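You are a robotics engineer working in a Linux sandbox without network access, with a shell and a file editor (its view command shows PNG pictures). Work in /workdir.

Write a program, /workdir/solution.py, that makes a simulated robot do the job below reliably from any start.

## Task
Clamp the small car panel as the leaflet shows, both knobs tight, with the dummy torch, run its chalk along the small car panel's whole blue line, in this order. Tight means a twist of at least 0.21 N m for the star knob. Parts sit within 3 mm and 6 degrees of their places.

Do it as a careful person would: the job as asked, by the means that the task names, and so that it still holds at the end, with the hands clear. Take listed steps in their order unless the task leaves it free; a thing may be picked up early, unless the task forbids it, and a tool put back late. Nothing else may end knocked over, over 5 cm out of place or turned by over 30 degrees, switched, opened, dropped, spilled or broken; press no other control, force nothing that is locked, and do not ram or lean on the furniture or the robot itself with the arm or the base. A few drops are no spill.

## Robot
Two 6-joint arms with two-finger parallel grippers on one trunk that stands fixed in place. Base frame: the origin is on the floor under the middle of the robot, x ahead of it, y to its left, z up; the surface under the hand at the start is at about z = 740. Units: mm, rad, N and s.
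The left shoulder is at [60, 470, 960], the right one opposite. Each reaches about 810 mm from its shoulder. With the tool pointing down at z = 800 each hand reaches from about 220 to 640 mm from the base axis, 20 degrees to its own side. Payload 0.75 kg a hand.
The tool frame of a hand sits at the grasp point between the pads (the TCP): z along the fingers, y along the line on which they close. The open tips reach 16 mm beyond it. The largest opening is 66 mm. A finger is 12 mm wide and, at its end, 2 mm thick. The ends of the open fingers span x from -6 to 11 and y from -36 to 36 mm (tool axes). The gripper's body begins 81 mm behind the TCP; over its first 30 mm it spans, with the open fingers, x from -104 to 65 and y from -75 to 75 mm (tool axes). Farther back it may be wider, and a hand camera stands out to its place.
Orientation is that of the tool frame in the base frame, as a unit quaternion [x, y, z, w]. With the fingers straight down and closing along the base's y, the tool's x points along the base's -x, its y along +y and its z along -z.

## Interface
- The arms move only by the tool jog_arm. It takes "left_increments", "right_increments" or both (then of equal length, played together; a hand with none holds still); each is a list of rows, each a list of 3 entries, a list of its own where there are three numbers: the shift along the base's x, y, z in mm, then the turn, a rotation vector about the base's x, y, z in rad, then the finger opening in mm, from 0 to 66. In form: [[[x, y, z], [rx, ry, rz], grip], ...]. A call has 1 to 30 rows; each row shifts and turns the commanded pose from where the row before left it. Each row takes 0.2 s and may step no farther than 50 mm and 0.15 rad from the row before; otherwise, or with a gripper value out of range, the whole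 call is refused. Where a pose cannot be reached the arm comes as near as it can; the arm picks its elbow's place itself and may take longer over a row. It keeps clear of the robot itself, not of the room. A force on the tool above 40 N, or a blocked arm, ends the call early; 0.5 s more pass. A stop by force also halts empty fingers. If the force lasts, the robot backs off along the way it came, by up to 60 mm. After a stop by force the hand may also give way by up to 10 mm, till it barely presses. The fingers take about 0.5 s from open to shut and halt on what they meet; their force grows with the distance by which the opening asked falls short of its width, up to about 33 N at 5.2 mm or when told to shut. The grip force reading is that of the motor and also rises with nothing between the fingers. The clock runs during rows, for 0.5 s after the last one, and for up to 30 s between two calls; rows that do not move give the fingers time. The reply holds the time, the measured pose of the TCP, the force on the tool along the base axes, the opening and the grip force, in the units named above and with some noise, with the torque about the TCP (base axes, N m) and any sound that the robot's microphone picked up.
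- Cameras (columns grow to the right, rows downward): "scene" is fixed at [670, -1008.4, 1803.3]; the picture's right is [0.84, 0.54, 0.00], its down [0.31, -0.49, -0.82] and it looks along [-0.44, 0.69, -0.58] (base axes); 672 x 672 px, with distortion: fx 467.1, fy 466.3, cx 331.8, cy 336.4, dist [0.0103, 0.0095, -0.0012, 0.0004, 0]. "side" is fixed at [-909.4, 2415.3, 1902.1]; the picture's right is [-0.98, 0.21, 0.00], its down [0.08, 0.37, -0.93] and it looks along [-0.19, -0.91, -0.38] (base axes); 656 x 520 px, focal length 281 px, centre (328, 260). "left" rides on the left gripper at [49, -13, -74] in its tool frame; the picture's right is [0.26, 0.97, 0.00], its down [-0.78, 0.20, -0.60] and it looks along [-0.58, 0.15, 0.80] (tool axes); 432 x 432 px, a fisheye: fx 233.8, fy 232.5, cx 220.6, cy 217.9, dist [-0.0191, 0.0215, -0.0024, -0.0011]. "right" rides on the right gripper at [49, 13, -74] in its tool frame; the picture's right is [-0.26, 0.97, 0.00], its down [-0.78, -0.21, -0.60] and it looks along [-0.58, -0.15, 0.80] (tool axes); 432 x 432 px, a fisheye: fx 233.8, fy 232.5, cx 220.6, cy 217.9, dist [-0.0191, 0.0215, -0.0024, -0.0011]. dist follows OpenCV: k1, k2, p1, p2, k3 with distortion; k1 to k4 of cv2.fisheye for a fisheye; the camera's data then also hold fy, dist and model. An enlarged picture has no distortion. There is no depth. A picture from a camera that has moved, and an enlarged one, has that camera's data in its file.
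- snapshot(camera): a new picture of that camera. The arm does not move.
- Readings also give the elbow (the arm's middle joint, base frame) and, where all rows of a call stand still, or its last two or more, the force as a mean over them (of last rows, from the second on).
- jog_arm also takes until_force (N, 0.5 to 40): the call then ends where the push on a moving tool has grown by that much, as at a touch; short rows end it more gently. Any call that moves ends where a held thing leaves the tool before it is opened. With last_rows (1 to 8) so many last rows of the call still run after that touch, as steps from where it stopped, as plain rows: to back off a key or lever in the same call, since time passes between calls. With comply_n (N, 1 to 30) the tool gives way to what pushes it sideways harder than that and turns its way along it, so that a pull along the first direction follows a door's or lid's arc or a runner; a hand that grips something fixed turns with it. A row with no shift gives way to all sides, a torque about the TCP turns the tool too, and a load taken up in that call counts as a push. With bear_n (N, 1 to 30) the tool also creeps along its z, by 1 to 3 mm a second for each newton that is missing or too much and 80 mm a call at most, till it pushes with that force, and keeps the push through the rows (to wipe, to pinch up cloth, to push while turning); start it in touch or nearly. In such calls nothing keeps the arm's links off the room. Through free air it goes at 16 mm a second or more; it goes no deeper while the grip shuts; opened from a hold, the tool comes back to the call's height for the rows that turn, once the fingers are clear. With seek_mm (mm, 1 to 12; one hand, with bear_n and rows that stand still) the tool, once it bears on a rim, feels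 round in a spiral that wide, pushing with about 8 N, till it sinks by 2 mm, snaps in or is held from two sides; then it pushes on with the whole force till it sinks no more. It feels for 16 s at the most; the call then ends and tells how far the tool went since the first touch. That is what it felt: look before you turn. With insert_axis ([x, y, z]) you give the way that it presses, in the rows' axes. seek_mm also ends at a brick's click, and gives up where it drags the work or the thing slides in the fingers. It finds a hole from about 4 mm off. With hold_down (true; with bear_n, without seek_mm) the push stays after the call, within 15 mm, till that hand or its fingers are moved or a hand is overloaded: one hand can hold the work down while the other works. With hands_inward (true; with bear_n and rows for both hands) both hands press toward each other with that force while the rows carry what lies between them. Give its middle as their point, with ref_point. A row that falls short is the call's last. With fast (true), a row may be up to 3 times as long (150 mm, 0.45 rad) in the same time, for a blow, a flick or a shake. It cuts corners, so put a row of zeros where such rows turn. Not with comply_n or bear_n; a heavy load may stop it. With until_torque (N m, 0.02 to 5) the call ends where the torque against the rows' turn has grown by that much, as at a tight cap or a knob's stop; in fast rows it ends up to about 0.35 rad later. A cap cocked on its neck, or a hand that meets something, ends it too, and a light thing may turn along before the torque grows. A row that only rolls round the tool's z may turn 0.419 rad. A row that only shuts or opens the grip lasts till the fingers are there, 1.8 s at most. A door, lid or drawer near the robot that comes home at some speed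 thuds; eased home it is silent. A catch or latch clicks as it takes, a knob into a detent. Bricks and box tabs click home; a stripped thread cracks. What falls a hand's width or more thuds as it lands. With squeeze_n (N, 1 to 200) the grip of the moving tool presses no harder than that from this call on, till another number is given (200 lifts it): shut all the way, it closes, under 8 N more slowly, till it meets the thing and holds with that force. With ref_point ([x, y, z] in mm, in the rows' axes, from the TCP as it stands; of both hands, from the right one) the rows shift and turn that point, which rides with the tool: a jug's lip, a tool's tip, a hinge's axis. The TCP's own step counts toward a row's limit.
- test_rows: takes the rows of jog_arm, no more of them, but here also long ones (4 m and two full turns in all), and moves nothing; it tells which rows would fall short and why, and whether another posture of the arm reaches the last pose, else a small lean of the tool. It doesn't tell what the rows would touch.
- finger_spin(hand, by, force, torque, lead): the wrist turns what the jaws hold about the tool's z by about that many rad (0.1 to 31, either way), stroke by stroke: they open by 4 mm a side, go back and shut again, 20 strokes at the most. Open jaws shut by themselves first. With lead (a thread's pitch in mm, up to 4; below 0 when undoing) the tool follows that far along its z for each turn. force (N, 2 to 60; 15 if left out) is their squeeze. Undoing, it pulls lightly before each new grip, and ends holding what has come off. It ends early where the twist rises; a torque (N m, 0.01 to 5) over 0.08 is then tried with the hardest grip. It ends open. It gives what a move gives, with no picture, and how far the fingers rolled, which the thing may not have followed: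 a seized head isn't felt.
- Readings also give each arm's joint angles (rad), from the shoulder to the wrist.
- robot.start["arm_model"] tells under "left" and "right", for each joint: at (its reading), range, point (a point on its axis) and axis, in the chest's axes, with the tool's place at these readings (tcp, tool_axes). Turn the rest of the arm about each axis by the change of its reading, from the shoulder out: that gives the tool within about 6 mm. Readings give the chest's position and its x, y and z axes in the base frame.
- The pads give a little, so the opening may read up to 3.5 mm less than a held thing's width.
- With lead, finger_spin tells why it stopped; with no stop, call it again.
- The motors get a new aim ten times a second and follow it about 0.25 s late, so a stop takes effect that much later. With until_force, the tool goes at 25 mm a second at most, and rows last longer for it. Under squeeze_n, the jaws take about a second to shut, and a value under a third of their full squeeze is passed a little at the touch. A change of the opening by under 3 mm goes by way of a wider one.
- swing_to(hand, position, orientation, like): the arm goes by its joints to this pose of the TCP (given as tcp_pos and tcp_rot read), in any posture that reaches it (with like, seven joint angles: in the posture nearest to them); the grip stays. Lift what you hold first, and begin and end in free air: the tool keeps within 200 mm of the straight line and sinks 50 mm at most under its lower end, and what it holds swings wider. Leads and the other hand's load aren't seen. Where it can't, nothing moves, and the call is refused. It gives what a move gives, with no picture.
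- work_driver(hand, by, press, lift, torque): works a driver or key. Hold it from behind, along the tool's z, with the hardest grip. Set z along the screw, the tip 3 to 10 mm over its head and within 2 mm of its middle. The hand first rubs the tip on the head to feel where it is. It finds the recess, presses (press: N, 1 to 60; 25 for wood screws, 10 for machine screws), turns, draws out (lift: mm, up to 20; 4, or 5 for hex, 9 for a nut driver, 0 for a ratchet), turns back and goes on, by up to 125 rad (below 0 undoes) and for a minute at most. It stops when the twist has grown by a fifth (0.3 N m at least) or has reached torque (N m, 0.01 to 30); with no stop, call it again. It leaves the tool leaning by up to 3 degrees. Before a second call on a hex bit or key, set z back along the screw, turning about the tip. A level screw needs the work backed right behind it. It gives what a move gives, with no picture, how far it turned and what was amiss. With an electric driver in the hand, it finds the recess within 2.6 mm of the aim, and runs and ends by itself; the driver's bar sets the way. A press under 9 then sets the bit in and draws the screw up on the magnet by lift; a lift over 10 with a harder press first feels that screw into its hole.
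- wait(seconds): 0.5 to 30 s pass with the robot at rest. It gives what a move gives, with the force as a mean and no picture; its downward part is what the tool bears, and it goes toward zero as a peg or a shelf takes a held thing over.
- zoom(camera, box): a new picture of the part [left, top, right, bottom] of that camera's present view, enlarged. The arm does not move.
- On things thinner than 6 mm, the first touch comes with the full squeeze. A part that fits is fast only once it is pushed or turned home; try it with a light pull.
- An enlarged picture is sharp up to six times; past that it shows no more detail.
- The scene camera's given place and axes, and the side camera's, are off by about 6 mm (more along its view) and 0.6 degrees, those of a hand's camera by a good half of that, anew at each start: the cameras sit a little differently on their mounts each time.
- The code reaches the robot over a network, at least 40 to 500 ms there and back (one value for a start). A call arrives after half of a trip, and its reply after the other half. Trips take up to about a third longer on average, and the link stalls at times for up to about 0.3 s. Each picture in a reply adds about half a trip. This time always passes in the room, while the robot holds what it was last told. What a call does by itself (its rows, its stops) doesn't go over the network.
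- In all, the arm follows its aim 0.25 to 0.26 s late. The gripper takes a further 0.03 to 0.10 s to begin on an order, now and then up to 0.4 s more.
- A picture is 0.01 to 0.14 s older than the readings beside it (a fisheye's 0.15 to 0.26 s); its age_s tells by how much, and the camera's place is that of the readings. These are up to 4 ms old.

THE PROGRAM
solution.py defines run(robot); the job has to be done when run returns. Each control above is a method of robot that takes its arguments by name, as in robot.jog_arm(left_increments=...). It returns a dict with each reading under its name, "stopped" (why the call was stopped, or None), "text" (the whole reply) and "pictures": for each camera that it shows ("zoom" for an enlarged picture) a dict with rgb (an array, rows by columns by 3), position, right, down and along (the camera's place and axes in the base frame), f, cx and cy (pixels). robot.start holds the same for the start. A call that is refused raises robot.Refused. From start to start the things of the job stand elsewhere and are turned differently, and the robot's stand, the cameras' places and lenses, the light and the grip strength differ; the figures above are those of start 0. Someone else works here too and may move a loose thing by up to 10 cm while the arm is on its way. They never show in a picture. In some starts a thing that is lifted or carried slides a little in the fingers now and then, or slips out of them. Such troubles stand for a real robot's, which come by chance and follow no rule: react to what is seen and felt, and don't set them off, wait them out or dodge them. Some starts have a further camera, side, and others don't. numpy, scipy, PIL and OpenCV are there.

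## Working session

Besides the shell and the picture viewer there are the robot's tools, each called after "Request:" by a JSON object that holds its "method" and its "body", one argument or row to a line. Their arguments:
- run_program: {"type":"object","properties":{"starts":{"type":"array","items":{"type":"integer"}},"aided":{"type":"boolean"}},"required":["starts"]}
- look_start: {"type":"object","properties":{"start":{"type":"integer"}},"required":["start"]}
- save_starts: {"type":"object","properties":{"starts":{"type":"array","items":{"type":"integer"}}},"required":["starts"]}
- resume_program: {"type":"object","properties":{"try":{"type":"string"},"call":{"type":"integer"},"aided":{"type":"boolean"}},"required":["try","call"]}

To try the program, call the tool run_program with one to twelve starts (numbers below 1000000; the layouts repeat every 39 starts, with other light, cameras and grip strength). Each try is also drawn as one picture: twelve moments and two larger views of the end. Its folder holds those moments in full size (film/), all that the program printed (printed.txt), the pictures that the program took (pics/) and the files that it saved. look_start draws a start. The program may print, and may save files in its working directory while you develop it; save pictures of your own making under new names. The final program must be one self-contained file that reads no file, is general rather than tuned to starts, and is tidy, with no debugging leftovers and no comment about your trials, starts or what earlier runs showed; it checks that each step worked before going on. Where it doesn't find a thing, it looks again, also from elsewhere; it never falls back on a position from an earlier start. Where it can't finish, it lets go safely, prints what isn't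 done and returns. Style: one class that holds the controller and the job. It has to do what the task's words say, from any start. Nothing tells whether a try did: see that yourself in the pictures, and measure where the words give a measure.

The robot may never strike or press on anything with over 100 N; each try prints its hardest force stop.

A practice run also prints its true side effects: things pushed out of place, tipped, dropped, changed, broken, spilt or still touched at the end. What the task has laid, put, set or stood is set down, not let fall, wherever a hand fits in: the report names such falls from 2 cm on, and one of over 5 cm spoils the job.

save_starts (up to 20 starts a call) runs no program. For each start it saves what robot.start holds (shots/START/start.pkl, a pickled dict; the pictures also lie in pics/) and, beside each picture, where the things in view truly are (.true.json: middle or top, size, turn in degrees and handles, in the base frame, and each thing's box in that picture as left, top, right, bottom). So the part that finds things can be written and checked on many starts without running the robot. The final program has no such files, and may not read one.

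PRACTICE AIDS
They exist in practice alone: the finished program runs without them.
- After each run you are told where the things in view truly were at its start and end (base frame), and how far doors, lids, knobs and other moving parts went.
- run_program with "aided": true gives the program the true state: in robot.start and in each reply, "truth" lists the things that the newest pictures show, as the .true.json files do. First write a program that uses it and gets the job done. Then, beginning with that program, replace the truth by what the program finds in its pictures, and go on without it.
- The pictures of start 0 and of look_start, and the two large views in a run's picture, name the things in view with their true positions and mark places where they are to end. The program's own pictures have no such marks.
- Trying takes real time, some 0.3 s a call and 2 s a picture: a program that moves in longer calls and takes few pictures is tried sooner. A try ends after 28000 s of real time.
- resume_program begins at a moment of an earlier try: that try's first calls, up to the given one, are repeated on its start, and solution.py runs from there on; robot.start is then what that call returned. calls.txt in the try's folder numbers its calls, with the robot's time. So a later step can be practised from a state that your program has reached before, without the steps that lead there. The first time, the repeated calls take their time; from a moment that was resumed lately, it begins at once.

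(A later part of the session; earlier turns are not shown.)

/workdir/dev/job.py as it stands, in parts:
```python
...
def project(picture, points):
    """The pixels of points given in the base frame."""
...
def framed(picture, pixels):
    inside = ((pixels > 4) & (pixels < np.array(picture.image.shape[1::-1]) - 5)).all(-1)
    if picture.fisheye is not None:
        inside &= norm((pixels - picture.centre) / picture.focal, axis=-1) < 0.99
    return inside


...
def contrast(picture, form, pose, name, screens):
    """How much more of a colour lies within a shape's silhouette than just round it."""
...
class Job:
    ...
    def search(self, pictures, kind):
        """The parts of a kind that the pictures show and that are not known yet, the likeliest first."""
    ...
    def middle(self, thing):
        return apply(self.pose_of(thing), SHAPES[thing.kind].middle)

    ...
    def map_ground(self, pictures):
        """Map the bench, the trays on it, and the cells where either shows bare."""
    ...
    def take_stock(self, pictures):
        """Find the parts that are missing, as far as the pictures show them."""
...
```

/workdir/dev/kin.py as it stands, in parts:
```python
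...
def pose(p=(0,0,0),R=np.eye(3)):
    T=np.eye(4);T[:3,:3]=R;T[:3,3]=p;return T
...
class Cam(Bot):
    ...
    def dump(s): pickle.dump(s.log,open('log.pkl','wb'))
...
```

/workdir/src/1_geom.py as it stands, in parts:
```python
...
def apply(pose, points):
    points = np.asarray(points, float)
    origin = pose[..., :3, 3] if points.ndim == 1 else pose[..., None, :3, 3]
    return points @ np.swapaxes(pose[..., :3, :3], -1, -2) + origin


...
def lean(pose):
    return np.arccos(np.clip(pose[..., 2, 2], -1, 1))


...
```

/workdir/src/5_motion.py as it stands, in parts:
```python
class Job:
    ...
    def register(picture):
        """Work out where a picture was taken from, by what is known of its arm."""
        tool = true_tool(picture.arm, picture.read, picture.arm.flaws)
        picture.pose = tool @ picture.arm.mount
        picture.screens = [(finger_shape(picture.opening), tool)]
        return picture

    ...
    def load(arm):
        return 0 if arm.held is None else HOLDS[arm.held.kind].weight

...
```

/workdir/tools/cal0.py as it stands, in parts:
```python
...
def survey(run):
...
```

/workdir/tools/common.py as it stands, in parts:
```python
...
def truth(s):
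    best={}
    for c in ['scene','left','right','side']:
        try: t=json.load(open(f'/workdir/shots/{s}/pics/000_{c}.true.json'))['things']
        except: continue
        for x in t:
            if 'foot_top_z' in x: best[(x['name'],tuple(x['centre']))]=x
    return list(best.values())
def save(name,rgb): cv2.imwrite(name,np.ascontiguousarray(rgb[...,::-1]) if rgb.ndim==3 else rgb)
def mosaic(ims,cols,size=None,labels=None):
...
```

```bash
cd /workdir && cat src/92_knob.py src/93_chalk.py src/94_work.py; cat dev/harness.py dev/full.py; cat tools/cal0.py
```

```text
    # ------------------------------------------------------------ the knobs

    def plan_stroke(self, knob):
        """The arm and the holds, 15 degrees apart and clockwise, that turn a knob farthest with least effort."""
        poses = np.array([shift(*knob.pose[:2, 3], self.jig[Z, 3] + z) for z in (SEATS['knob'].place[Z], COLLAR_TOP)])
        options = []
        for arm, tilt in ((arm, tilt) for arm in self.arms for tilt in np.arange(-0.6, 0.95, 0.1)):
            holds = turn(Z, -around(24)) @ shift(z=KNOB_GRIP) @ turn(Y, np.pi - tilt) @ inv(PINCH)
            costs = self.effort(arm, knob, poses, holds, 10).max(0)
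            for first, count in zip(*grid(range(24), (2, 4, 8, 12, 16))):
                arc = np.arange(first, first + count + 1) % 24
                options.append((costs[arc].max() + 24 / count, arm, holds[arc]))
        cost, arm, holds = min(options, key=lambda option: option[0])
        if np.isinf(cost):
            raise RuntimeError('no hand can turn a knob')
        self.trace('stroke plan', arm.name, round(cost, 1), 15 * (len(holds) - 1), 'tilt', round(np.degrees(-np.arcsin(holds[0][2, 0]))))  #DBG
        return arm, holds

    def stroke(self, arm, centre, holds, free=None):
        """Grip a knob, turn it through the holds and let go.

        Given the twists of a free turn, go in half steps, stop when it is tight, and give the twists beyond those.
        """
        arc = motor_joints(arm, shift(*centre) @ holds)
        self.follow(arm, arc[:1], 25)
        self.set_grip(arm, 0)
        def st(tag):  #DBG
            self.trace(tag, apply(self.tool(arm), PINCH[:3, 3]) - centre - [0, 0, KNOB_GRIP], round(np.degrees(heading(self.tool(arm) @ inv(holds[0])))), self.reading(arm, 'ft_force'), self.reading(arm, 'ft_torque').tolist(), self.reading(arm, 'width'), [(t['yaw'], t['centre'][2]) for t in self.robot.truth if 'knob' in t['name']])  #DBG
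        st('  shut')  #DBG
        if abs(self.reading(arm, 'width') - HOLDS['knob'].width) > 5:
            self.set_grip(arm, KNOB_GAPE)
            self.rise(arm, 40)
            raise LookupError('the fingers missed the knob')
        twists = []
        if free is None:
            self.follow(arm, arc[1:])
        else:
            for joints, usual in zip((arc[:-1, None] + np.diff(arc, axis=0)[:, None] * [[0.5], [1]]).reshape(-1, 6), free):
                self.follow(arm, [joints])
                twists.append(self.reading(arm, 'ft_torque')[Z] - usual)
                if is_tight(twists):
                    break
            self.trace('  twists', np.round(twists, 2).tolist())  #DBG
        st('  turned')  #DBG
        self.set_grip(arm, KNOB_GAPE)
        if not is_tight(twists):
            self.follow(arm, arc[-2::-1], 40)
        return twists

    def screw_down(self, knob):
        """Feel the first stroke for how a knob runs free, and the last ones for how it takes hold."""
        arm, holds = self.plan_stroke(knob)
        arm.grip = KNOB_GAPE
        self.travel(arm, shift(*knob.pose[:3, 3] + [0, 0, 22]) @ holds[0])
        if not self.inspect(arm, knob):
            self.lose(arm, knob, self.middle(knob), 'is not in its seat')
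        self.hover(arm, shift(*knob.pose[:3, 3] + [0, 0, 16]) @ holds[0], PINCH[:3, 3], 2)
        free, thread = None, knob.seat[Z, 3] - COLLAR_TOP
        while thread > -4 * PITCH:
            knob.seat[Z, 3] = COLLAR_TOP + max(thread, 0)
            centre = np.r_[knob.pose[:2, 3], self.jig[Z, 3] + knob.seat[Z, 3]]
            thread -= PITCH * (len(holds) - 1) / 24
            if free is None:
                twists = free = self.stroke(arm, centre, holds, np.zeros(2 * len(holds)))
            else:
                twists = self.stroke(arm, centre, holds, free if thread < PITCH / 2 else None)
            if is_tight(twists):
                self.trace('tight:', arm.name, round(max(twists), 2), 'thread', round(thread, 1))  #DBG
                knob.tight = True
                return self.rise(arm, 40)
        raise RuntimeError('a knob would not come tight')

    def tighten(self):
        self.mount('knob')
        for knob in sorted(self.known('knob'), key=lambda knob: knob.pose[Y, 3], reverse=self.arms[1].parked):
            if not knob.tight:
                self.screw_down(knob)

    # ------------------------------------------------------------ the torch

    def plan_chalk(self, torch, top):
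        """Choose the arm, its hold on the torch, and the hand's tilts along the line."""
        heights, angles = grid([105, 120], np.arange(0.25, 1, 0.1))
        holds = shift(z=heights) @ turn(Y, np.pi - angles) @ inv(PINCH)
        slants, turns = np.arange(-0.2, 0.8, 0.025), spins('torch')
        line, normals = blue_line(7, top)
        options = []
        for arm in self.arms:
            poses = np.array([facing(arm, point, 0) @ turn(Y, np.pi - slants) for point in line])
            steepness = poses[..., :3, Z] @ normals[..., None]
            leads = self.effort(arm, torch, poses, holds, 10) + np.where(steepness > 0.17, 3 - 3 * steepness, np.inf)
            takes = self.effort(arm, torch, settled(torch) @ turns, holds, 75)
            costs = takes.min(0) + leads.min(1).mean(0) + heights / 15 + 2 * np.abs(angles - 0.55)
            best = costs.argmin()
            hold = turns[takes[:, best].argmin()] @ holds[best]
            options.append(Bag(cost=costs[best], thing=torch, arm=arm, take=hold, hold=hold,
                               tilts=angles[best] + slants[leads[..., best].argmin(1)]))
        plan = min(options, key=lambda option: option.cost)
        if np.isinf(plan.cost):
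            raise RuntimeError('no hand can lead the torch along the line')
        self.trace('== plan chalk', plan.arm.name, round(plan.cost - 7, 1), 'hold', round(np.degrees(-np.arcsin(plan.hold[2, 0]))), 'hand', np.degrees(plan.tilts).round())  #DBG
        return plan

    @staticmethod
    def chalk(arm):
        """The centre of the chalk's round end, in the tool frame."""
        return apply(arm.in_hand, [0, 0, CHALK_RADIUS])

    def pointing(self, arm, point, tilt):
        """The tool pose that has the chalk at a point."""
        return within_reach(arm, facing(arm, point, tilt) @ shift(*-self.chalk(arm)), REACH + 3)

    def draw(self, arm, path, press):
        """Lead the chalk along a path of (point, normal, tilt), aiming so many mm under the surface."""
        above = [motor_joints(arm, self.pointing(arm, point + [0, 0, 16], tilt)) for point, _, tilt in path]
        self.follow(arm, above[len(path) // 2::-2])
        point, normal, tilt = path[0]
        self.hover(arm, self.pointing(arm, point + [0, 0, 8], tilt), self.chalk(arm), 1.2)
        last = above[0]
        for point, normal, tilt in [(point + [0, 0, 4], 0 * normal, tilt), path[0], *path, path[-1]]:
            joints = motor_joints(arm, self.pointing(arm, point, tilt))
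            arm.sense = np.clip(arm.sense + (joints - last) / 0.003, -1, 1)
            joints = motor_joints(arm, self.pointing(arm, point + arm.bias - press * normal, tilt))
            self.send(arm, [forward(arm, joints + lead(joints, arm.sense, self.load(arm)))])
            self.check_hold(arm, [self.picture(arm)])
            last = motor_joints(arm, self.pointing(arm, point, tilt))
            miss = point - apply(self.tool(arm), self.chalk(arm))
            arm.bias = np.clip(arm.bias + 0.4 * (miss - normal * max(miss @ normal, -2)), -9, 9)
            self.trace('  draw', miss - normal * (miss @ normal), round(-miss @ normal, 1), 'bias', arm.bias, 'sense', arm.sense[:3], self.reading(arm, 'ft_force'))  #DBG
        self.follow(arm, above[:len(path) // 2:-2], rests=2)

    def blue_left(self, top):
        """How many of fifty points along the line are not seen to be chalked, from either side."""
        line, normals = blue_line(50, top)
        chalked = np.zeros(len(line), bool)
        for arm in sorted(self.arms, key=lambda arm: arm.parked):
            if chalked.all():
                break
            picture = self.close_up(self.look_at(arm, top[:3, 3], 190, 0.2, roll=2.0 * arm.side), top[:3, 3], 85)
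            sight = fit([picture], LINE, top, spread([3, 3, 1], 0.01), (4, 3, 2, 1))
            points = apply(sight.pose @ inv(top), line)
            pixels = project(picture, points)[None]
            yellow = sample(coloured(picture, 'yellow') * open_view(picture), pixels)[0] > 0.5
            chalked |= yellow & (((picture.pose[:3, 3] - points) * normals).sum(1) > 0)
            self.show('line', [picture], LINE, sight, [])  #DBG
            self.trace('chalked', round(sight.score, 2), ''.join('#' if one else '.' for one in chalked))  #DBG
        return (~chalked).sum()

    def use_torch(self, top, press):
        """Take the torch from its holder, run its chalk along the line and put it back."""
        self.recover('torch')
        if not self.known('holder'):
            raise RuntimeError("the torch's holder is nowhere to be seen")
        torch, holder = self.known('torch') + self.known('holder')
        if torch.stance:
            self.bring('torch', holder.pose @ spins('torch'))
        plan = self.plan_chalk(torch, top)
        arm = plan.arm
        self.pick(plan)
        holder.pose[:2, 3] = torch.pose[:2, 3]
        self.travel(arm, self.pointing(arm, apply(top, [0, 0, 22]), plan.tilts[3]))
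        line, normals = blue_line(41, self.sight_guide(arm, LINE, top))
        path = list(zip(line + CHALK_RADIUS * normals, normals, np.interp(np.linspace(0, 6, 41), range(7), plan.tilts)))
        self.draw(arm, path[::1 if norm(line[0] - arm.shoulder) > norm(line[-1] - arm.shoulder) else -1], press)
        self.insert(arm, holder.pose @ turn(Z, heading(torch.pose)))

    def chalk_line(self):
        """Chalk the blue line till no blue is left."""
        top = self.jig @ shift(*SEATS['panel'].place) @ shift(z=DOME_TOP)
        for press in (2.5, 4, 6):
            self.use_torch(top, press)
            if not self.blue_left(top):
                return
        raise RuntimeError('the blue line is not chalked from end to end')

    # ------------------------------------------------------------ the whole job

    def empty_hands(self):
        for arm in self.arms:
            if arm.held is not None:
                self.put_aside(arm)

    def persist(self, step, *details):
        """Do a step, beginning it anew with empty hands whenever something is not as it should be."""
        for _ in range(10):
            try:
                self.empty_hands()
                return step(*details)
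            except (LookupError, self.robot.Refused) as trouble:
                print(f'{trouble}; trying again')
                if type(trouble) is not LookupError: print(__import__('traceback').format_exc())  #DBG
        raise RuntimeError('a step went wrong again and again')

    def withdraw(self):
        for arm in self.arms:
            if not arm.parked:
                self.park(arm)

    def work(self):
        steps = [('find the jig and the parts', self.survey)]
        steps += [(f'mount every {kind}', self.mount, kind) for kind in SEATS if SEATS[kind].place]
        steps += [('tighten both knobs', self.tighten), ('chalk the blue line', self.chalk_line)]
        for queue in (steps, [('take the hands clear', self.withdraw)]):
            try:
                while queue:
                    self.persist(*queue[0][1:])
                    self.mark(queue[0][0].split()[-1])  #DBG
                    del queue[0]
            except RuntimeError as trouble:
                print(f'Not done, as {trouble}:', '; '.join(step[0] for step in queue))


def run(robot):
    Job(robot).work()
import sys,os,pickle,time,traceback,json,glob
sys.path[:0]=['/workdir/dev','/workdir/tools']
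import job
from job import *
from common import save,mosaic
cv2.setNumThreads(1)
class Proxy:
    def __init__(s,robot): s.r=robot; s.start=robot.start; s.Refused=robot.Refused; s.n=0; s.rgb=None; s.truth=[]
    def __getattr__(s,name):
        def call(**k):
            s.n+=1; o=getattr(s.r,name)(**k)
            if o.get('pictures'): s.rgb=list(o['pictures'].values())[0]['rgb']
            if o.get('truth'): s.truth=o['truth']
            if o.get('stopped'): print('   [%d] STOP'%s.n,name,o['stopped'])
            if o.get('sound') or o.get('sounds'): print('   [%d] SOUND'%s.n,o.get('sound') or o.get('sounds'))
            return o
        return call
class Dev(Job):
    keep=True
    def trace(s,*w): print('%d %.0f'%(s.robot.n,s.readings['time']),*w)
    def picture(s,arm,box=None):
        p=Job.picture(s,arm,box); p.rgb=s.robot.rgb; p.n=s.robot.n; return p
    def show(s,tag,pictures,form,sight,screens):
        os.makedirs('dbg',exist_ok=True)
        for p in pictures:
            sc=648/p.rgb.shape[0]; f='dbg/%04d.jpg'%p.n
            im=getattr(p,'drawn',None)
            if im is None: im=p.drawn=cv2.resize(p.rgb,None,fx=sc,fy=sc,interpolation=cv2.INTER_CUBIC)
            for x,y in (visible(p,form,sight.pose,screens).pixels+0.5)*sc-0.5: cv2.circle(im,(int(round(x*16)),int(round(y*16))),9,(255,0,255) if tag=='seat' else (0,255,0),-1,cv2.LINE_AA,4)
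            cv2.putText(im,'%d %s %.2f'%(p.n,tag,sight.score),(4,40 if tag=='seat' else 20),0,.6,(255,255,0),2)
            save(f,im)
        if s.keep:
            slim=[Bag(**{**vars(p),'image':None,'grain':None,'hues':None,'drawn':None,'screens':None}) for p in pictures]
            name=[k for k,v in SHAPES.items() if v is form]
            pickle.dump(dict(pictures=slim,kind=name[0] if name else 'assembly',sight=sight,things=s.things,jig=s.jig,truth=s.robot.truth),open('dbg/%04d_%s.pkl'%(pictures[0].n,tag),'wb'))
    def mark(s,name):
        s.readings.update(s.robot.wait(seconds=0.5))
        pickle.dump((s.robot.n,{k:v for k,v in vars(s).items() if k not in('robot','room','cands')}),open('mark_%s.pkl'%name,'wb'))
        s.trace('MARK',name,'real %.0f cpu %.0f'%(time.time()-T0,time.process_time()))
def begin(robot,state=None):
    global T0; T0=time.time()
    sys.stdout=open('log.txt','w',buffering=1); np.set_printoptions(precision=1,suppress=True,linewidth=200)
    p=Proxy(robot)
    if state is None: return Dev(p)
    j=Dev.__new__(Dev); p.n,d=pickle.load(open('/workdir/runs/'+state,'rb')); vars(j).update(d); j.robot=p
    j.room=np.dstack([depth(j.heights<j.table+step) for step in TERRACES])
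    print('resume: time',robot.start.get('time'),'saved',j.readings['time'])
    return j
def steps(j,todo):
    try:
        for name,f in todo: f(); j.mark(name)
    except Exception: traceback.print_exc(file=sys.stdout); print(traceback.format_exc().splitlines()[-1],file=sys.__stdout__); j.mark('error')
import sys; sys.path.insert(0,'/workdir/dev')
from harness import *
def run(robot):
    j=begin(robot)
    try: j.work()
    except Exception: traceback.print_exc(file=sys.stdout); print(traceback.format_exc().splitlines()[-1],file=sys.__stdout__); j.mark('error')
from st import *
from common import *
def pose_of(d):
    T=shift(*d['position']); T[:3,:3]=Rotation.from_matrix(np.column_stack([d[k] for k in('right','down','along')])).as_matrix(); return T
def survey(run):
    j=state(run+'/mark_survey.pkl'); s=int(run.split('start')[1])
    class R: start=load_start(s)
    j0=Job(R)
    files=sorted(glob.glob('/workdir/runs/%s/pics/*.png'%run),key=lambda f:int(f.split('/')[-1].split('_')[0]))
    files=[f for f in files if not f.split('/')[-1].startswith('000')][:28]
    P=[];ops=[24,45,66]*2
    for k,f in enumerate(files):
        d=load_pic(f); a=j0.arms[k//14]; z='zoom' in f
        p=Bag(rgb=d['rgb'],image=cv2.GaussianBlur(np.float32(d['rgb']),(0,0),0.8),grain=None,hues=None,arm=a,focal=np.array([d['f'],d.get('fy',d['f'])]),centre=np.array([d['cx'],d['cy']])-.5,fisheye=[*d['dist'][::-1],1] if d.get('model')=='fisheye' else None,read=pose_of(d)@inv(a.mount),opening=ops.pop(0) if z else 66.,zoom=z)
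        P.append(Job.register(p))
    return j,j0,P
if __name__=='__main__':
  for run in sys.argv[1:]:
    j,j0,P=survey(run); out=[]
    for a,b in zip(j0.arms,j.arms):
        print(run,a.name,'mount',untwist(inv(a.mount)@b.mount)*[1,1,1,1e3,1e3,1e3],'flaws',b.flaws*1e3); a.nominal=a.mount; a.mount=b.mount; a.flaws=b.flaws
    for k,p in enumerate(P):
        Job.register(p)
        if p.zoom or j.view_of(p,'jig',j.jig)<350: continue
        best=None
        for x,y in((0,0),(8,8),(-8,8),(8,-8),(-8,-8)):
            s=fit([p],SHAPES['jig'],j.jig@shift(x,y),spread(10,.04),np.geomspace(10,.8,9))
            s=fit([p],SHAPES['jig'],s.pose,spread(10,.04),(2,1,.8))
            if best is None or s.found>best.found: best=s
            if s.score>.72: break
        out.append(dict(arm=k//14,read=p.read,rel=inv(p.pose)@best.pose,doubt=best.doubt,score=best.score,found=best.found))
    print([round(float(o['score']),2) for o in out])
    pickle.dump((out,[Bag(shoulder=a.shoulder,nominal=a.nominal,mount=a.mount,flaws=a.flaws) for a in j0.arms],j.jig),open('/workdir/runs/%s/cal.pkl'%run,'wb'))
```

```bash
cd /workdir && ls -d runs/*/mark_survey.pkl | cut -d/ -f2 | tr '\n' ' '; echo; cat tools/st.py tools/common.py | head -70; diff src_031/7_find.py src/7_find.py | head -120 | cut -c1-190
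```

```text
016_start0 018_start0 018_start11 018_start2 020_start0 020_start11 020_start2 029_start1 029_start15 029_start17 029_start3 029_start4 029_start5 029_start7 029_start8 031_start1 031_start13 031_start15 031_start17 031_start18 031_start4 031_start5 031_start8 
import sys; sys.path.insert(0,'/workdir/dev')
from harness import *
np.set_printoptions(precision=1,suppress=True,linewidth=220)
def state(f):
    j=Dev.__new__(Dev); n,d=pickle.load(open('/workdir/runs/'+f,'rb')); vars(j).update(d); j.robot=Bag(n=n,truth=[])
    j.room=np.dstack([depth(j.heights<j.table+step) for step in TERRACES]); return j
import json,pickle,numpy as np,cv2,glob
def load_start(s): return pickle.load(open(f'/workdir/shots/{s}/start.pkl','rb'))
def truth(s):
    best={}
    for c in ['scene','left','right','side']:
        try: t=json.load(open(f'/workdir/shots/{s}/pics/000_{c}.true.json'))['things']
        except: continue
        for x in t:
            if 'foot_top_z' in x: best[(x['name'],tuple(x['centre']))]=x
    return list(best.values())
def save(name,rgb): cv2.imwrite(name,np.ascontiguousarray(rgb[...,::-1]) if rgb.ndim==3 else rgb)
def mosaic(ims,cols,size=None,labels=None):
    if size: ims=[cv2.resize(i,(size,size) if np.isscalar(size) else size,interpolation=cv2.INTER_AREA) for i in ims]
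    ims=[np.ascontiguousarray(i if i.ndim==3 else np.dstack([i]*3)) for i in ims]
    h=max(i.shape[0] for i in ims); w=max(i.shape[1] for i in ims)
    rows=(len(ims)+cols-1)//cols
    out=np.zeros((rows*h,cols*w,3),np.uint8)
    for k,i in enumerate(ims):
        i=i.copy()
        if labels is not None:
            cv2.putText(i,str(labels[k]),(3,14),cv2.FONT_HERSHEY_SIMPLEX,0.5,(0,0,0),3);cv2.putText(i,str(labels[k]),(3,14),cv2.FONT_HERSHEY_SIMPLEX,0.5,(255,255,0),1)
        out[k//cols*h:k//cols*h+i.shape[0],k%cols*w:k%cols*w+i.shape[1]]=i
    return out
def load_pic(path):
    d=json.load(open(path[:-4]+'.json')); d={k:(np.array(v) if isinstance(v,list) else v) for k,v in d.items()}
    d['rgb']=cv2.imread(path)[...,::-1].copy(); return d
COL=[(200,0,0),(0,150,0),(0,0,220),(200,120,0),(150,0,180),(0,160,160),(90,90,90)]
def plot(series,title='',size=(220,170),line=False):
    W,H=size; im=np.full((H,W,3),255,np.uint8)
    X=np.concatenate([np.ravel(s[0]) for s in series]);Y=np.concatenate([np.ravel(s[1]) for s in series])
    x0,x1,y0,y1=X.min(),X.max()+1e-9,Y.min(),Y.max()+1e-9
    f=lambda x,y:(int(34+(x-x0)/(x1-x0)*(W-40)),int(H-16-(y-y0)/(y1-y0)*(H-32)))
    cv2.rectangle(im,f(x0,y0),f(x1,y1),(200,200,200))
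    if x0<0<x1: cv2.line(im,f(0,y0),f(0,y1),(200,200,200))
    if y0<0<y1: cv2.line(im,f(x0,0),f(x1,0),(200,200,200))
    for k,(x,y) in enumerate(series):
        P=[f(a,b) for a,b in zip(x,y)]
        for p in P: cv2.circle(im,p,1 if line else 2,COL[k%7],-1)
        if line and len(P)>1: cv2.polylines(im,[np.array(P)],False,COL[k%7],1,cv2.LINE_AA)
    for t,p in ((title,(40,11)),('%.3g'%y1,(0,22)),('%.3g'%y0,(0,H-16)),('%.3g'%x0,(30,H-3)),('%.3g'%x1,(W-36,H-3))): cv2.putText(im,t,p,0,0.36,(0,0,0),1,cv2.LINE_AA)
    return im
20c20
<         """Fit a loose thing that rests within a reach (mm) and a sway (rad) of its pose."""
---
>         """Fit a loose thing within a reach (mm) and a sway (rad) of its pose; it may lean on something."""
26,29c26,33
<         moves = inv(way.rest) @ shift(x, y) @ turn(Z, yaw) @ way.rest
<         guess = guess @ moves[rate(picture, form, guess, moves, screens).argmax()]
<         doubt = spread([3, 3, 1.5], [0.5 / form.radius, 0.5 / form.radius, 0.1 if way.period else 0.001], inv(way.rest))
<         return fit([picture], form, guess, doubt, np.geomspace(max(step, 1.5), 0.35, 5), screens)
---
>         frame = inv(guess) @ shift(*apply(guess, form.middle))
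>         for moves in (frame @ shift(x, y) @ turn(Z, yaw) @ inv(frame), lobes(thing.kind)):
>             guess = guess @ moves[rate(picture, form, guess, moves, screens).argmax()]
>         level = fit([picture], form, guess, looseness(thing, [3, 3, 1.5], 0.5), np.geomspace(max(step, 1.5), 0.35, 5), screens)
>         if level.score > 0.7 or form.radius < 30:
>             return level
>         leaning = fit([picture], form, guess, looseness(thing, 6, 8), np.geomspace(5, 0.35, 8), screens)
>         return leaning if leaning.score > level.score + 0.08 else level
44c48
<         for yaw in (0, np.pi)[:1 + (way.period > np.pi)] if views else ():
---
>         for yaw in around(1 if way.period <= np.pi else 2 if way.size[0] != way.size[1] else 6) if views else ():
51c55
<                 share = contrast(picture, kind, sight.pose, screens) / (0.08 if kind == 'torch' else 0.5)
---
>                 share = contrast(picture, form, sight.pose, way.colour, screens) / (0.08 if way.colour == 'amber' else 0.5)
59,60c63
<         layers = [coloured(picture, PARTS[kind].colour) for picture in pictures]
<         allowed = self.bench & ~self.built_up & ~self.footprints(self.solids()[1:], 2)
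---
>         allowed = self.bench & ~self.built_up & ~self.footprints(self.solids(*self.known('holder'))[1:], 2)
62a66
>             layers = [coloured(picture, way.colour) for picture in pictures]
64c68
<             for place in rectangles(mask, *way.size, 10, 4 if max(way.size) > 50 else 8, allowed):
---
>             for place in rectangles(mask, *way.size, 10, 8 if kind in ('pin', 'collar') else 4, allowed):
70d73
<         known = [thing for thing in self.things if thing.kind == kind]
72c75,76
<             if thing.merit > 0.5 and all(norm(self.middle(thing) - self.middle(other)) > 20 for other in known + kept):
---
>             others = self.known(kind) + kept
>             if thing.merit > 0.5 and all(norm(self.middle(thing) - self.middle(other)) > 20 for other in others):
89,91c93,95
<         wood, blue = (overlay(pictures, [coloured(picture, name) for picture in pictures], self.table + z)[..., 0]
<                       for name, z in (('wood', 0), ('blue', 7)))
<         self.bare = wood + blue > 0.3
---
>         wood, blue, shade = (overlay(pictures, [coloured(picture, name) for picture in pictures], self.table + z)[..., 0]
>                              for name, z in (('wood', 0), ('blue', 7), ('shade', 5)))
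>         self.bare, self.shaded = wood + blue > 0.3, shade > 0.5
102c106,108
<         """How high the bench may be built up at each cell: tray rims, and clutter as steep as it is wide."""
---
>         """How high the bench may be built up at each cell: the trays' rims and sockets, and clutter as steep as it is wide."""
>         self.bare |= self.footprints(self.solids(), 7)
>         self.shaded &= ~self.footprints(self.solids(*self.known('pin')), 14)
104c110,111
<         clutter = grown(self.bench, -30) & ~self.bare & ~self.trays & ~self.footprints(self.solids(), 7)
---
>         sockets = grown(grown(grown(self.shaded & (depth(self.trays) > 18), 4), -9), 5)
>         clutter = grown(self.bench, -30) & ~self.bare & ~self.trays
106c113
<         self.heights = (self.ground + 5.0 * rims + np.clip(2 * (depth(clutter) - CELL), 0, 25)
---
>         self.heights = (self.ground + 5.0 * rims + 14.0 * sockets + np.clip(2 * (depth(clutter) - CELL), 0, 25)
109a117,119
>     def known(self, kind):
>         return [thing for thing in self.things if thing.kind == kind]
> 
111c121
<         return PARTS[kind].count - sum(thing.kind == kind for thing in self.things)
---
>         return PARTS[kind].count - len(self.known(kind))
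113,114c123,127
<     def mounted(self, kind):
<         return [thing for thing in self.things if thing.kind == kind and thing.seat is not None]
---
>     def free_seats(self, kind):
>         """The seats, in the jig's frame, that still lack a part of a kind."""
>         seats = [shift(*np.multiply(SEATS[kind].place, [side, 1, 1])) for side in (1, -1)[:PARTS[kind].count]]
>         taken = [thing.seat[X, 3] for thing in self.known(kind) if thing.seat is not None]
>         return [seat for seat in seats if all(abs(seat[X, 3] - x) > 50 for x in taken)]
```

```bash
cd /workdir/tools && mkdir -p ../cache && cat > cache.py <<'E'
# cache calibrated survey pictures
from cal0 import *
for run in sys.argv[1:]:
  try:
    old,j,P=survey(run); Q=iter(P)
    j.swing=j.set_grip=lambda *a:None; j.look_at=j.picture=lambda *a,**k:j.register(next(Q)); j.trace=lambda *w:None
    got=[]; j.take_stock=lambda p:got.extend(p)
    j.survey()
    for p in got: p.grain=p.hues=None
    d={k:v for k,v in vars(j).items() if not callable(v) and k!='robot'}
    pickle.dump((d,got),open('/workdir/cache/%s.pkl'%run,'wb')); print(run,j.jig[:3,3],old.jig[:3,3])
  except Exception as e: print(run,'FAIL',repr(e))
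E
cat > sv.py <<'E'
# offline search on cached survey pictures
from st import *
from common import *
KIND={'jig rail':'rail','locating pin':'pin','small car panel':'panel','jig strap':'strap','thrust collar':'collar','star knob':'knob','dummy torch':'torch'}
def cached(run):
    d,P=pickle.load(open('/workdir/cache/%s.pkl'%run,'rb')); j=Job.__new__(Job); vars(j).update(d); j.trace=lambda *w:None; return j,P
if __name__=='__main__':
  for run in sys.argv[1:]:
    j,P=cached(run); t=time.time()
    if os.environ.get('V'): j.trace=lambda *w:print('  ',*w) if w[0] in('search',) and w[1] in os.environ['V'] else None
    j.map_ground(P); j.take_stock(P); T=truth(int(run.split('start')[1]))
    print(run,'t%.0f'%(time.time()-t),*['%s%d %.0f(%.2f)'%(x.kind,x.stance,min([norm(j.middle(x)-t['centre']) for t in T if KIND.get(t['name'])==x.kind],default=-1),x.merit) for x in j.things if x.kind!='holder'],'truth',sum(t['name'] in KIND for t in T))
    save('/workdir/tmp/h_%s.png'%run,np.clip((j.heights.T-740)*9,0,255).astype(np.uint8))
    for p in P: p.grain=p.hues=None
    pickle.dump((0,{k:v for k,v in vars(j).items() if k not in('trace','room','cands')}),open('/workdir/runs/%s/new_survey.pkl'%run,'wb'))
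E
(python3 cache.py 031_start1 031_start13 031_start15 031_start17 029_start3 020_start0 020_start11 > ../tmp/c1.txt 2>&1 &
python3 cache.py 031_start18 031_start4 031_start5 031_start8 029_start7 020_start2 > ../tmp/c2.txt 2>&1; wait); cat ../tmp/c1.txt ../tmp/c2.txt | cut -c1-200
```

```text
031_start1 [499.1  95.1 740.5] [499.1  94.9 740. ]
031_start13 [552.6  50.7 740.8] [553.3  49.6 740.9]
031_start15 [526.4 -52.9 739.9] [526.  -52.7 740.5]
031_start17 [507.2  84.1 740.7] [507.2  82.9 740.8]
029_start3 [517.7  26.  740.1] [518.8  26.4 740.5]
020_start0 [503.3   1.5 740.5] [503.2   0.9 740.5]
020_start11 [521.   89.4 739.8] [521.8  90.3 739.3]
031_start18 [527.6  -9.  740.9] [527.7  -8.8 740.5]
031_start4 [513.1  48.  740.9] [514.5  48.  740.9]
031_start5 [540.3 -61.5 739.2] [539.5 -60.9 740.2]
031_start8 [625.6  79.6 739.1] [617.8  71.5 740.8]
029_start7 [509.8  42.8 739.9] [509.9  43.8 739.2]
020_start2 [532.9  33.3 739.3] [531.8  33.5 739.5]
```

```bash
cd /workdir/tools && cat > all.sh <<'E'
# sh all.sh script : run on all cached surveys with two processes
(python3 $1 031_start1 031_start13 031_start15 031_start17 029_start3 020_start0 020_start11 > ../tmp/c1.txt 2>&1 &
python3 $1 031_start18 031_start4 031_start5 031_start8 029_start7 020_start2 > ../tmp/c2.txt 2>&1; wait); cat ../tmp/c1.txt ../tmp/c2.txt | cut -c1-${2:-330}
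E
cat > t10.py <<'E'
from sv import *
j,P=cached(sys.argv[1]); j.map_ground(P); T=truth(int(sys.argv[1].split('start')[1]))
print([(t['name'],t['centre']) for t in T if t['name'] in('dummy torch','jig rail')])
o=Job.spot
def spy(picture,thing,reach,sway,screens):
    s=o(picture,thing,reach,sway,screens)
    if thing.stance==0 and thing.kind in('torch','rail'): print('   ',thing.kind,apply(thing.pose,SHAPES[thing.kind].middle),apply(s.pose,SHAPES[thing.kind].middle),'lean %.2f score %.2f'%(lean(s.pose),s.score),'con %.2f'%contrast(picture,SHAPES[thing.kind],s.pose,PARTS[thing.kind].stances[0].colour,screens))
    return s
j.spot=spy
for k in('panel','torch','rail'): j.things+=j.search(P,k)[:PARTS[k].count]
E
python3 t10.py 031_start13 | head -50
```

```text
[('jig rail', [445.0, 456.0, 756.0]), ('jig rail', [444.0, 381.0, 756.0]), ('dummy torch', [554.0, -274.0, 810.0])]
    torch [ 494.  -700.   804.2] [ 508.5 -700.4  806.4] lean 0.00 score 0.33 con 0.10
    torch [ 508.5 -700.4  806.4] [ 511.4 -698.8  805.8] lean 0.00 score 0.31 con 0.01
    torch [ 508.5 -700.4  806.4] [ 508.2 -700.3  806. ] lean 0.00 score 0.25 con 0.01
    torch [ 374.  -700.   804.2] [ 369.8 -700.1  806.6] lean 0.01 score 0.20 con 0.03
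    torch [ 369.8 -700.1  806.6] [ 368.4 -698.9  805. ] lean 0.00 score 0.31 con 0.00
    torch [ 369.8 -700.1  806.6] [ 369.2 -698.6  804.6] lean 0.00 score 0.20 con 0.00
    torch [ 580.  -226.   809.2] [ 598.2 -239.5  789.1] lean 0.11 score 0.39 con 0.14
    torch [ 598.2 -239.5  789.1] [ 598.  -246.1  789.3] lean 0.12 score 0.10 con 0.00
    torch [ 598.2 -239.5  789.1] [ 589.7 -250.4  788.3] lean 0.11 score 0.17 con -0.11
    torch [ 494.  -624.   804.2] [ 496.9 -630.4  803.2] lean 0.01 score 0.26 con 0.11
    torch [ 496.9 -630.4  803.2] [ 493.4 -637.8  803.2] lean 0.00 score 0.00 con -0.02
    torch [ 496.9 -630.4  803.2] [ 500.8 -634.9  800.7] lean 0.00 score 0.30 con 0.05
    rail [450. 456. 756.] [449.1 454.5 757.9] lean 0.00 score 0.72 con 0.95
    rail [449.1 454.5 757.9] [449.9 455.9 758.3] lean 0.00 score 0.73 con 0.76
    rail [449.1 454.5 757.9] [449.6 453.8 758.3] lean 0.00 score 0.60 con 0.55
    rail [450. 456. 756.] [449.7 454.5 755.9] lean 0.00 score 0.82 con 0.96
    rail [449.7 454.5 755.9] [449.4 455.8 757. ] lean 0.00 score 0.80 con 0.75
    rail [449.7 454.5 755.9] [450.9 455.9 755.2] lean 0.00 score 0.68 con 0.53
    rail [446. 382. 756.] [456.3 387.9 743.9] lean 0.35 score 0.74 con 0.88
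    rail [456.3 387.9 743.9] [449.3 382.6 767.2] lean 0.20 score 0.62 con 0.80
    rail [456.3 387.9 743.9] [444.5 387.1 760.3] lean 0.24 score 0.59 con 0.44
    rail [446. 382. 756.] [459.3 388.9 741.2] lean 0.33 score 0.83 con 0.91
    rail [459.3 388.9 741.2] [453.5 376.2 751.5] lean 0.26 score 0.87 con 0.94
    rail [459.3 388.9 741.2] [447.6 380.9 754.4] lean 0.08 score 0.65 con 0.51
    rail [ 628. -636.  751.] [ 638.6 -646.7  751.6] lean 0.01 score 0.43 con 0.36
    rail [ 638.6 -646.7  751.6] [ 629.7 -642.1  748.7] lean 0.30 score 0.53 con 0.44
    rail [ 638.6 -646.7  751.6] [ 645.6 -643.   754.1] lean 0.20 score 0.40 con 0.32
    rail [ 628. -636.  751.] [ 639.6 -648.1  749.8] lean 0.00 score 0.41 con 0.34
    rail [ 639.6 -648.1  749.8] [ 632.7 -642.8  746.2] lean 0.28 score 0.51 con 0.42
    rail [ 639.6 -648.1  749.8] [ 641.8 -639.9  750. ] lean 0.00 score 0.34 con 0.43
    rail [538. 186. 766.] [541.3 187.  766.1] lean 0.11 score 0.51 con 0.33
    rail [541.3 187.  766.1] [541.5 187.3 778. ] lean 0.14 score 0.50 con 0.89
    rail [541.3 187.  766.1] [540.3 189.9 765.9] lean 0.10 score 0.51 con 0.94
    rail [538. 186. 766.] [541.1 188.6 766.5] lean 0.02 score 0.42 con 0.71
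    rail [541.1 188.6 766.5] [541.2 187.5 767.9] lean 0.01 score 0.43 con 0.37
    rail [541.1 188.6 766.5] [540.5 190.5 766.6] lean 0.02 score 0.48 con 0.63
```

```bash
cd /workdir/tools && cat > t11.py <<'E'
from sv import *
ims=[]
for run in sys.argv[1:]:
    j,P=cached(run); T=truth(int(run.split('start')[1])); c=np.array([t['centre'] for t in T if t['name']=='dummy torch'][0])
    V=[p for p in P if framed(p,project(p,c))]
    V=sorted(V,key=lambda p:norm(p.pose[:3,3]-c))[:5]
    for p in V+V[:5-len(V)]:
        u=project(p,c); ims.append(cv2.getRectSubPix(p.rgb,(130,130),tuple(map(float,u))))
save('/workdir/tmp/a.png',mosaic(ims,5,220))
E
python3 t11.py 031_start13 031_start1 031_start5 031_start18
```

```text
(no output)
```

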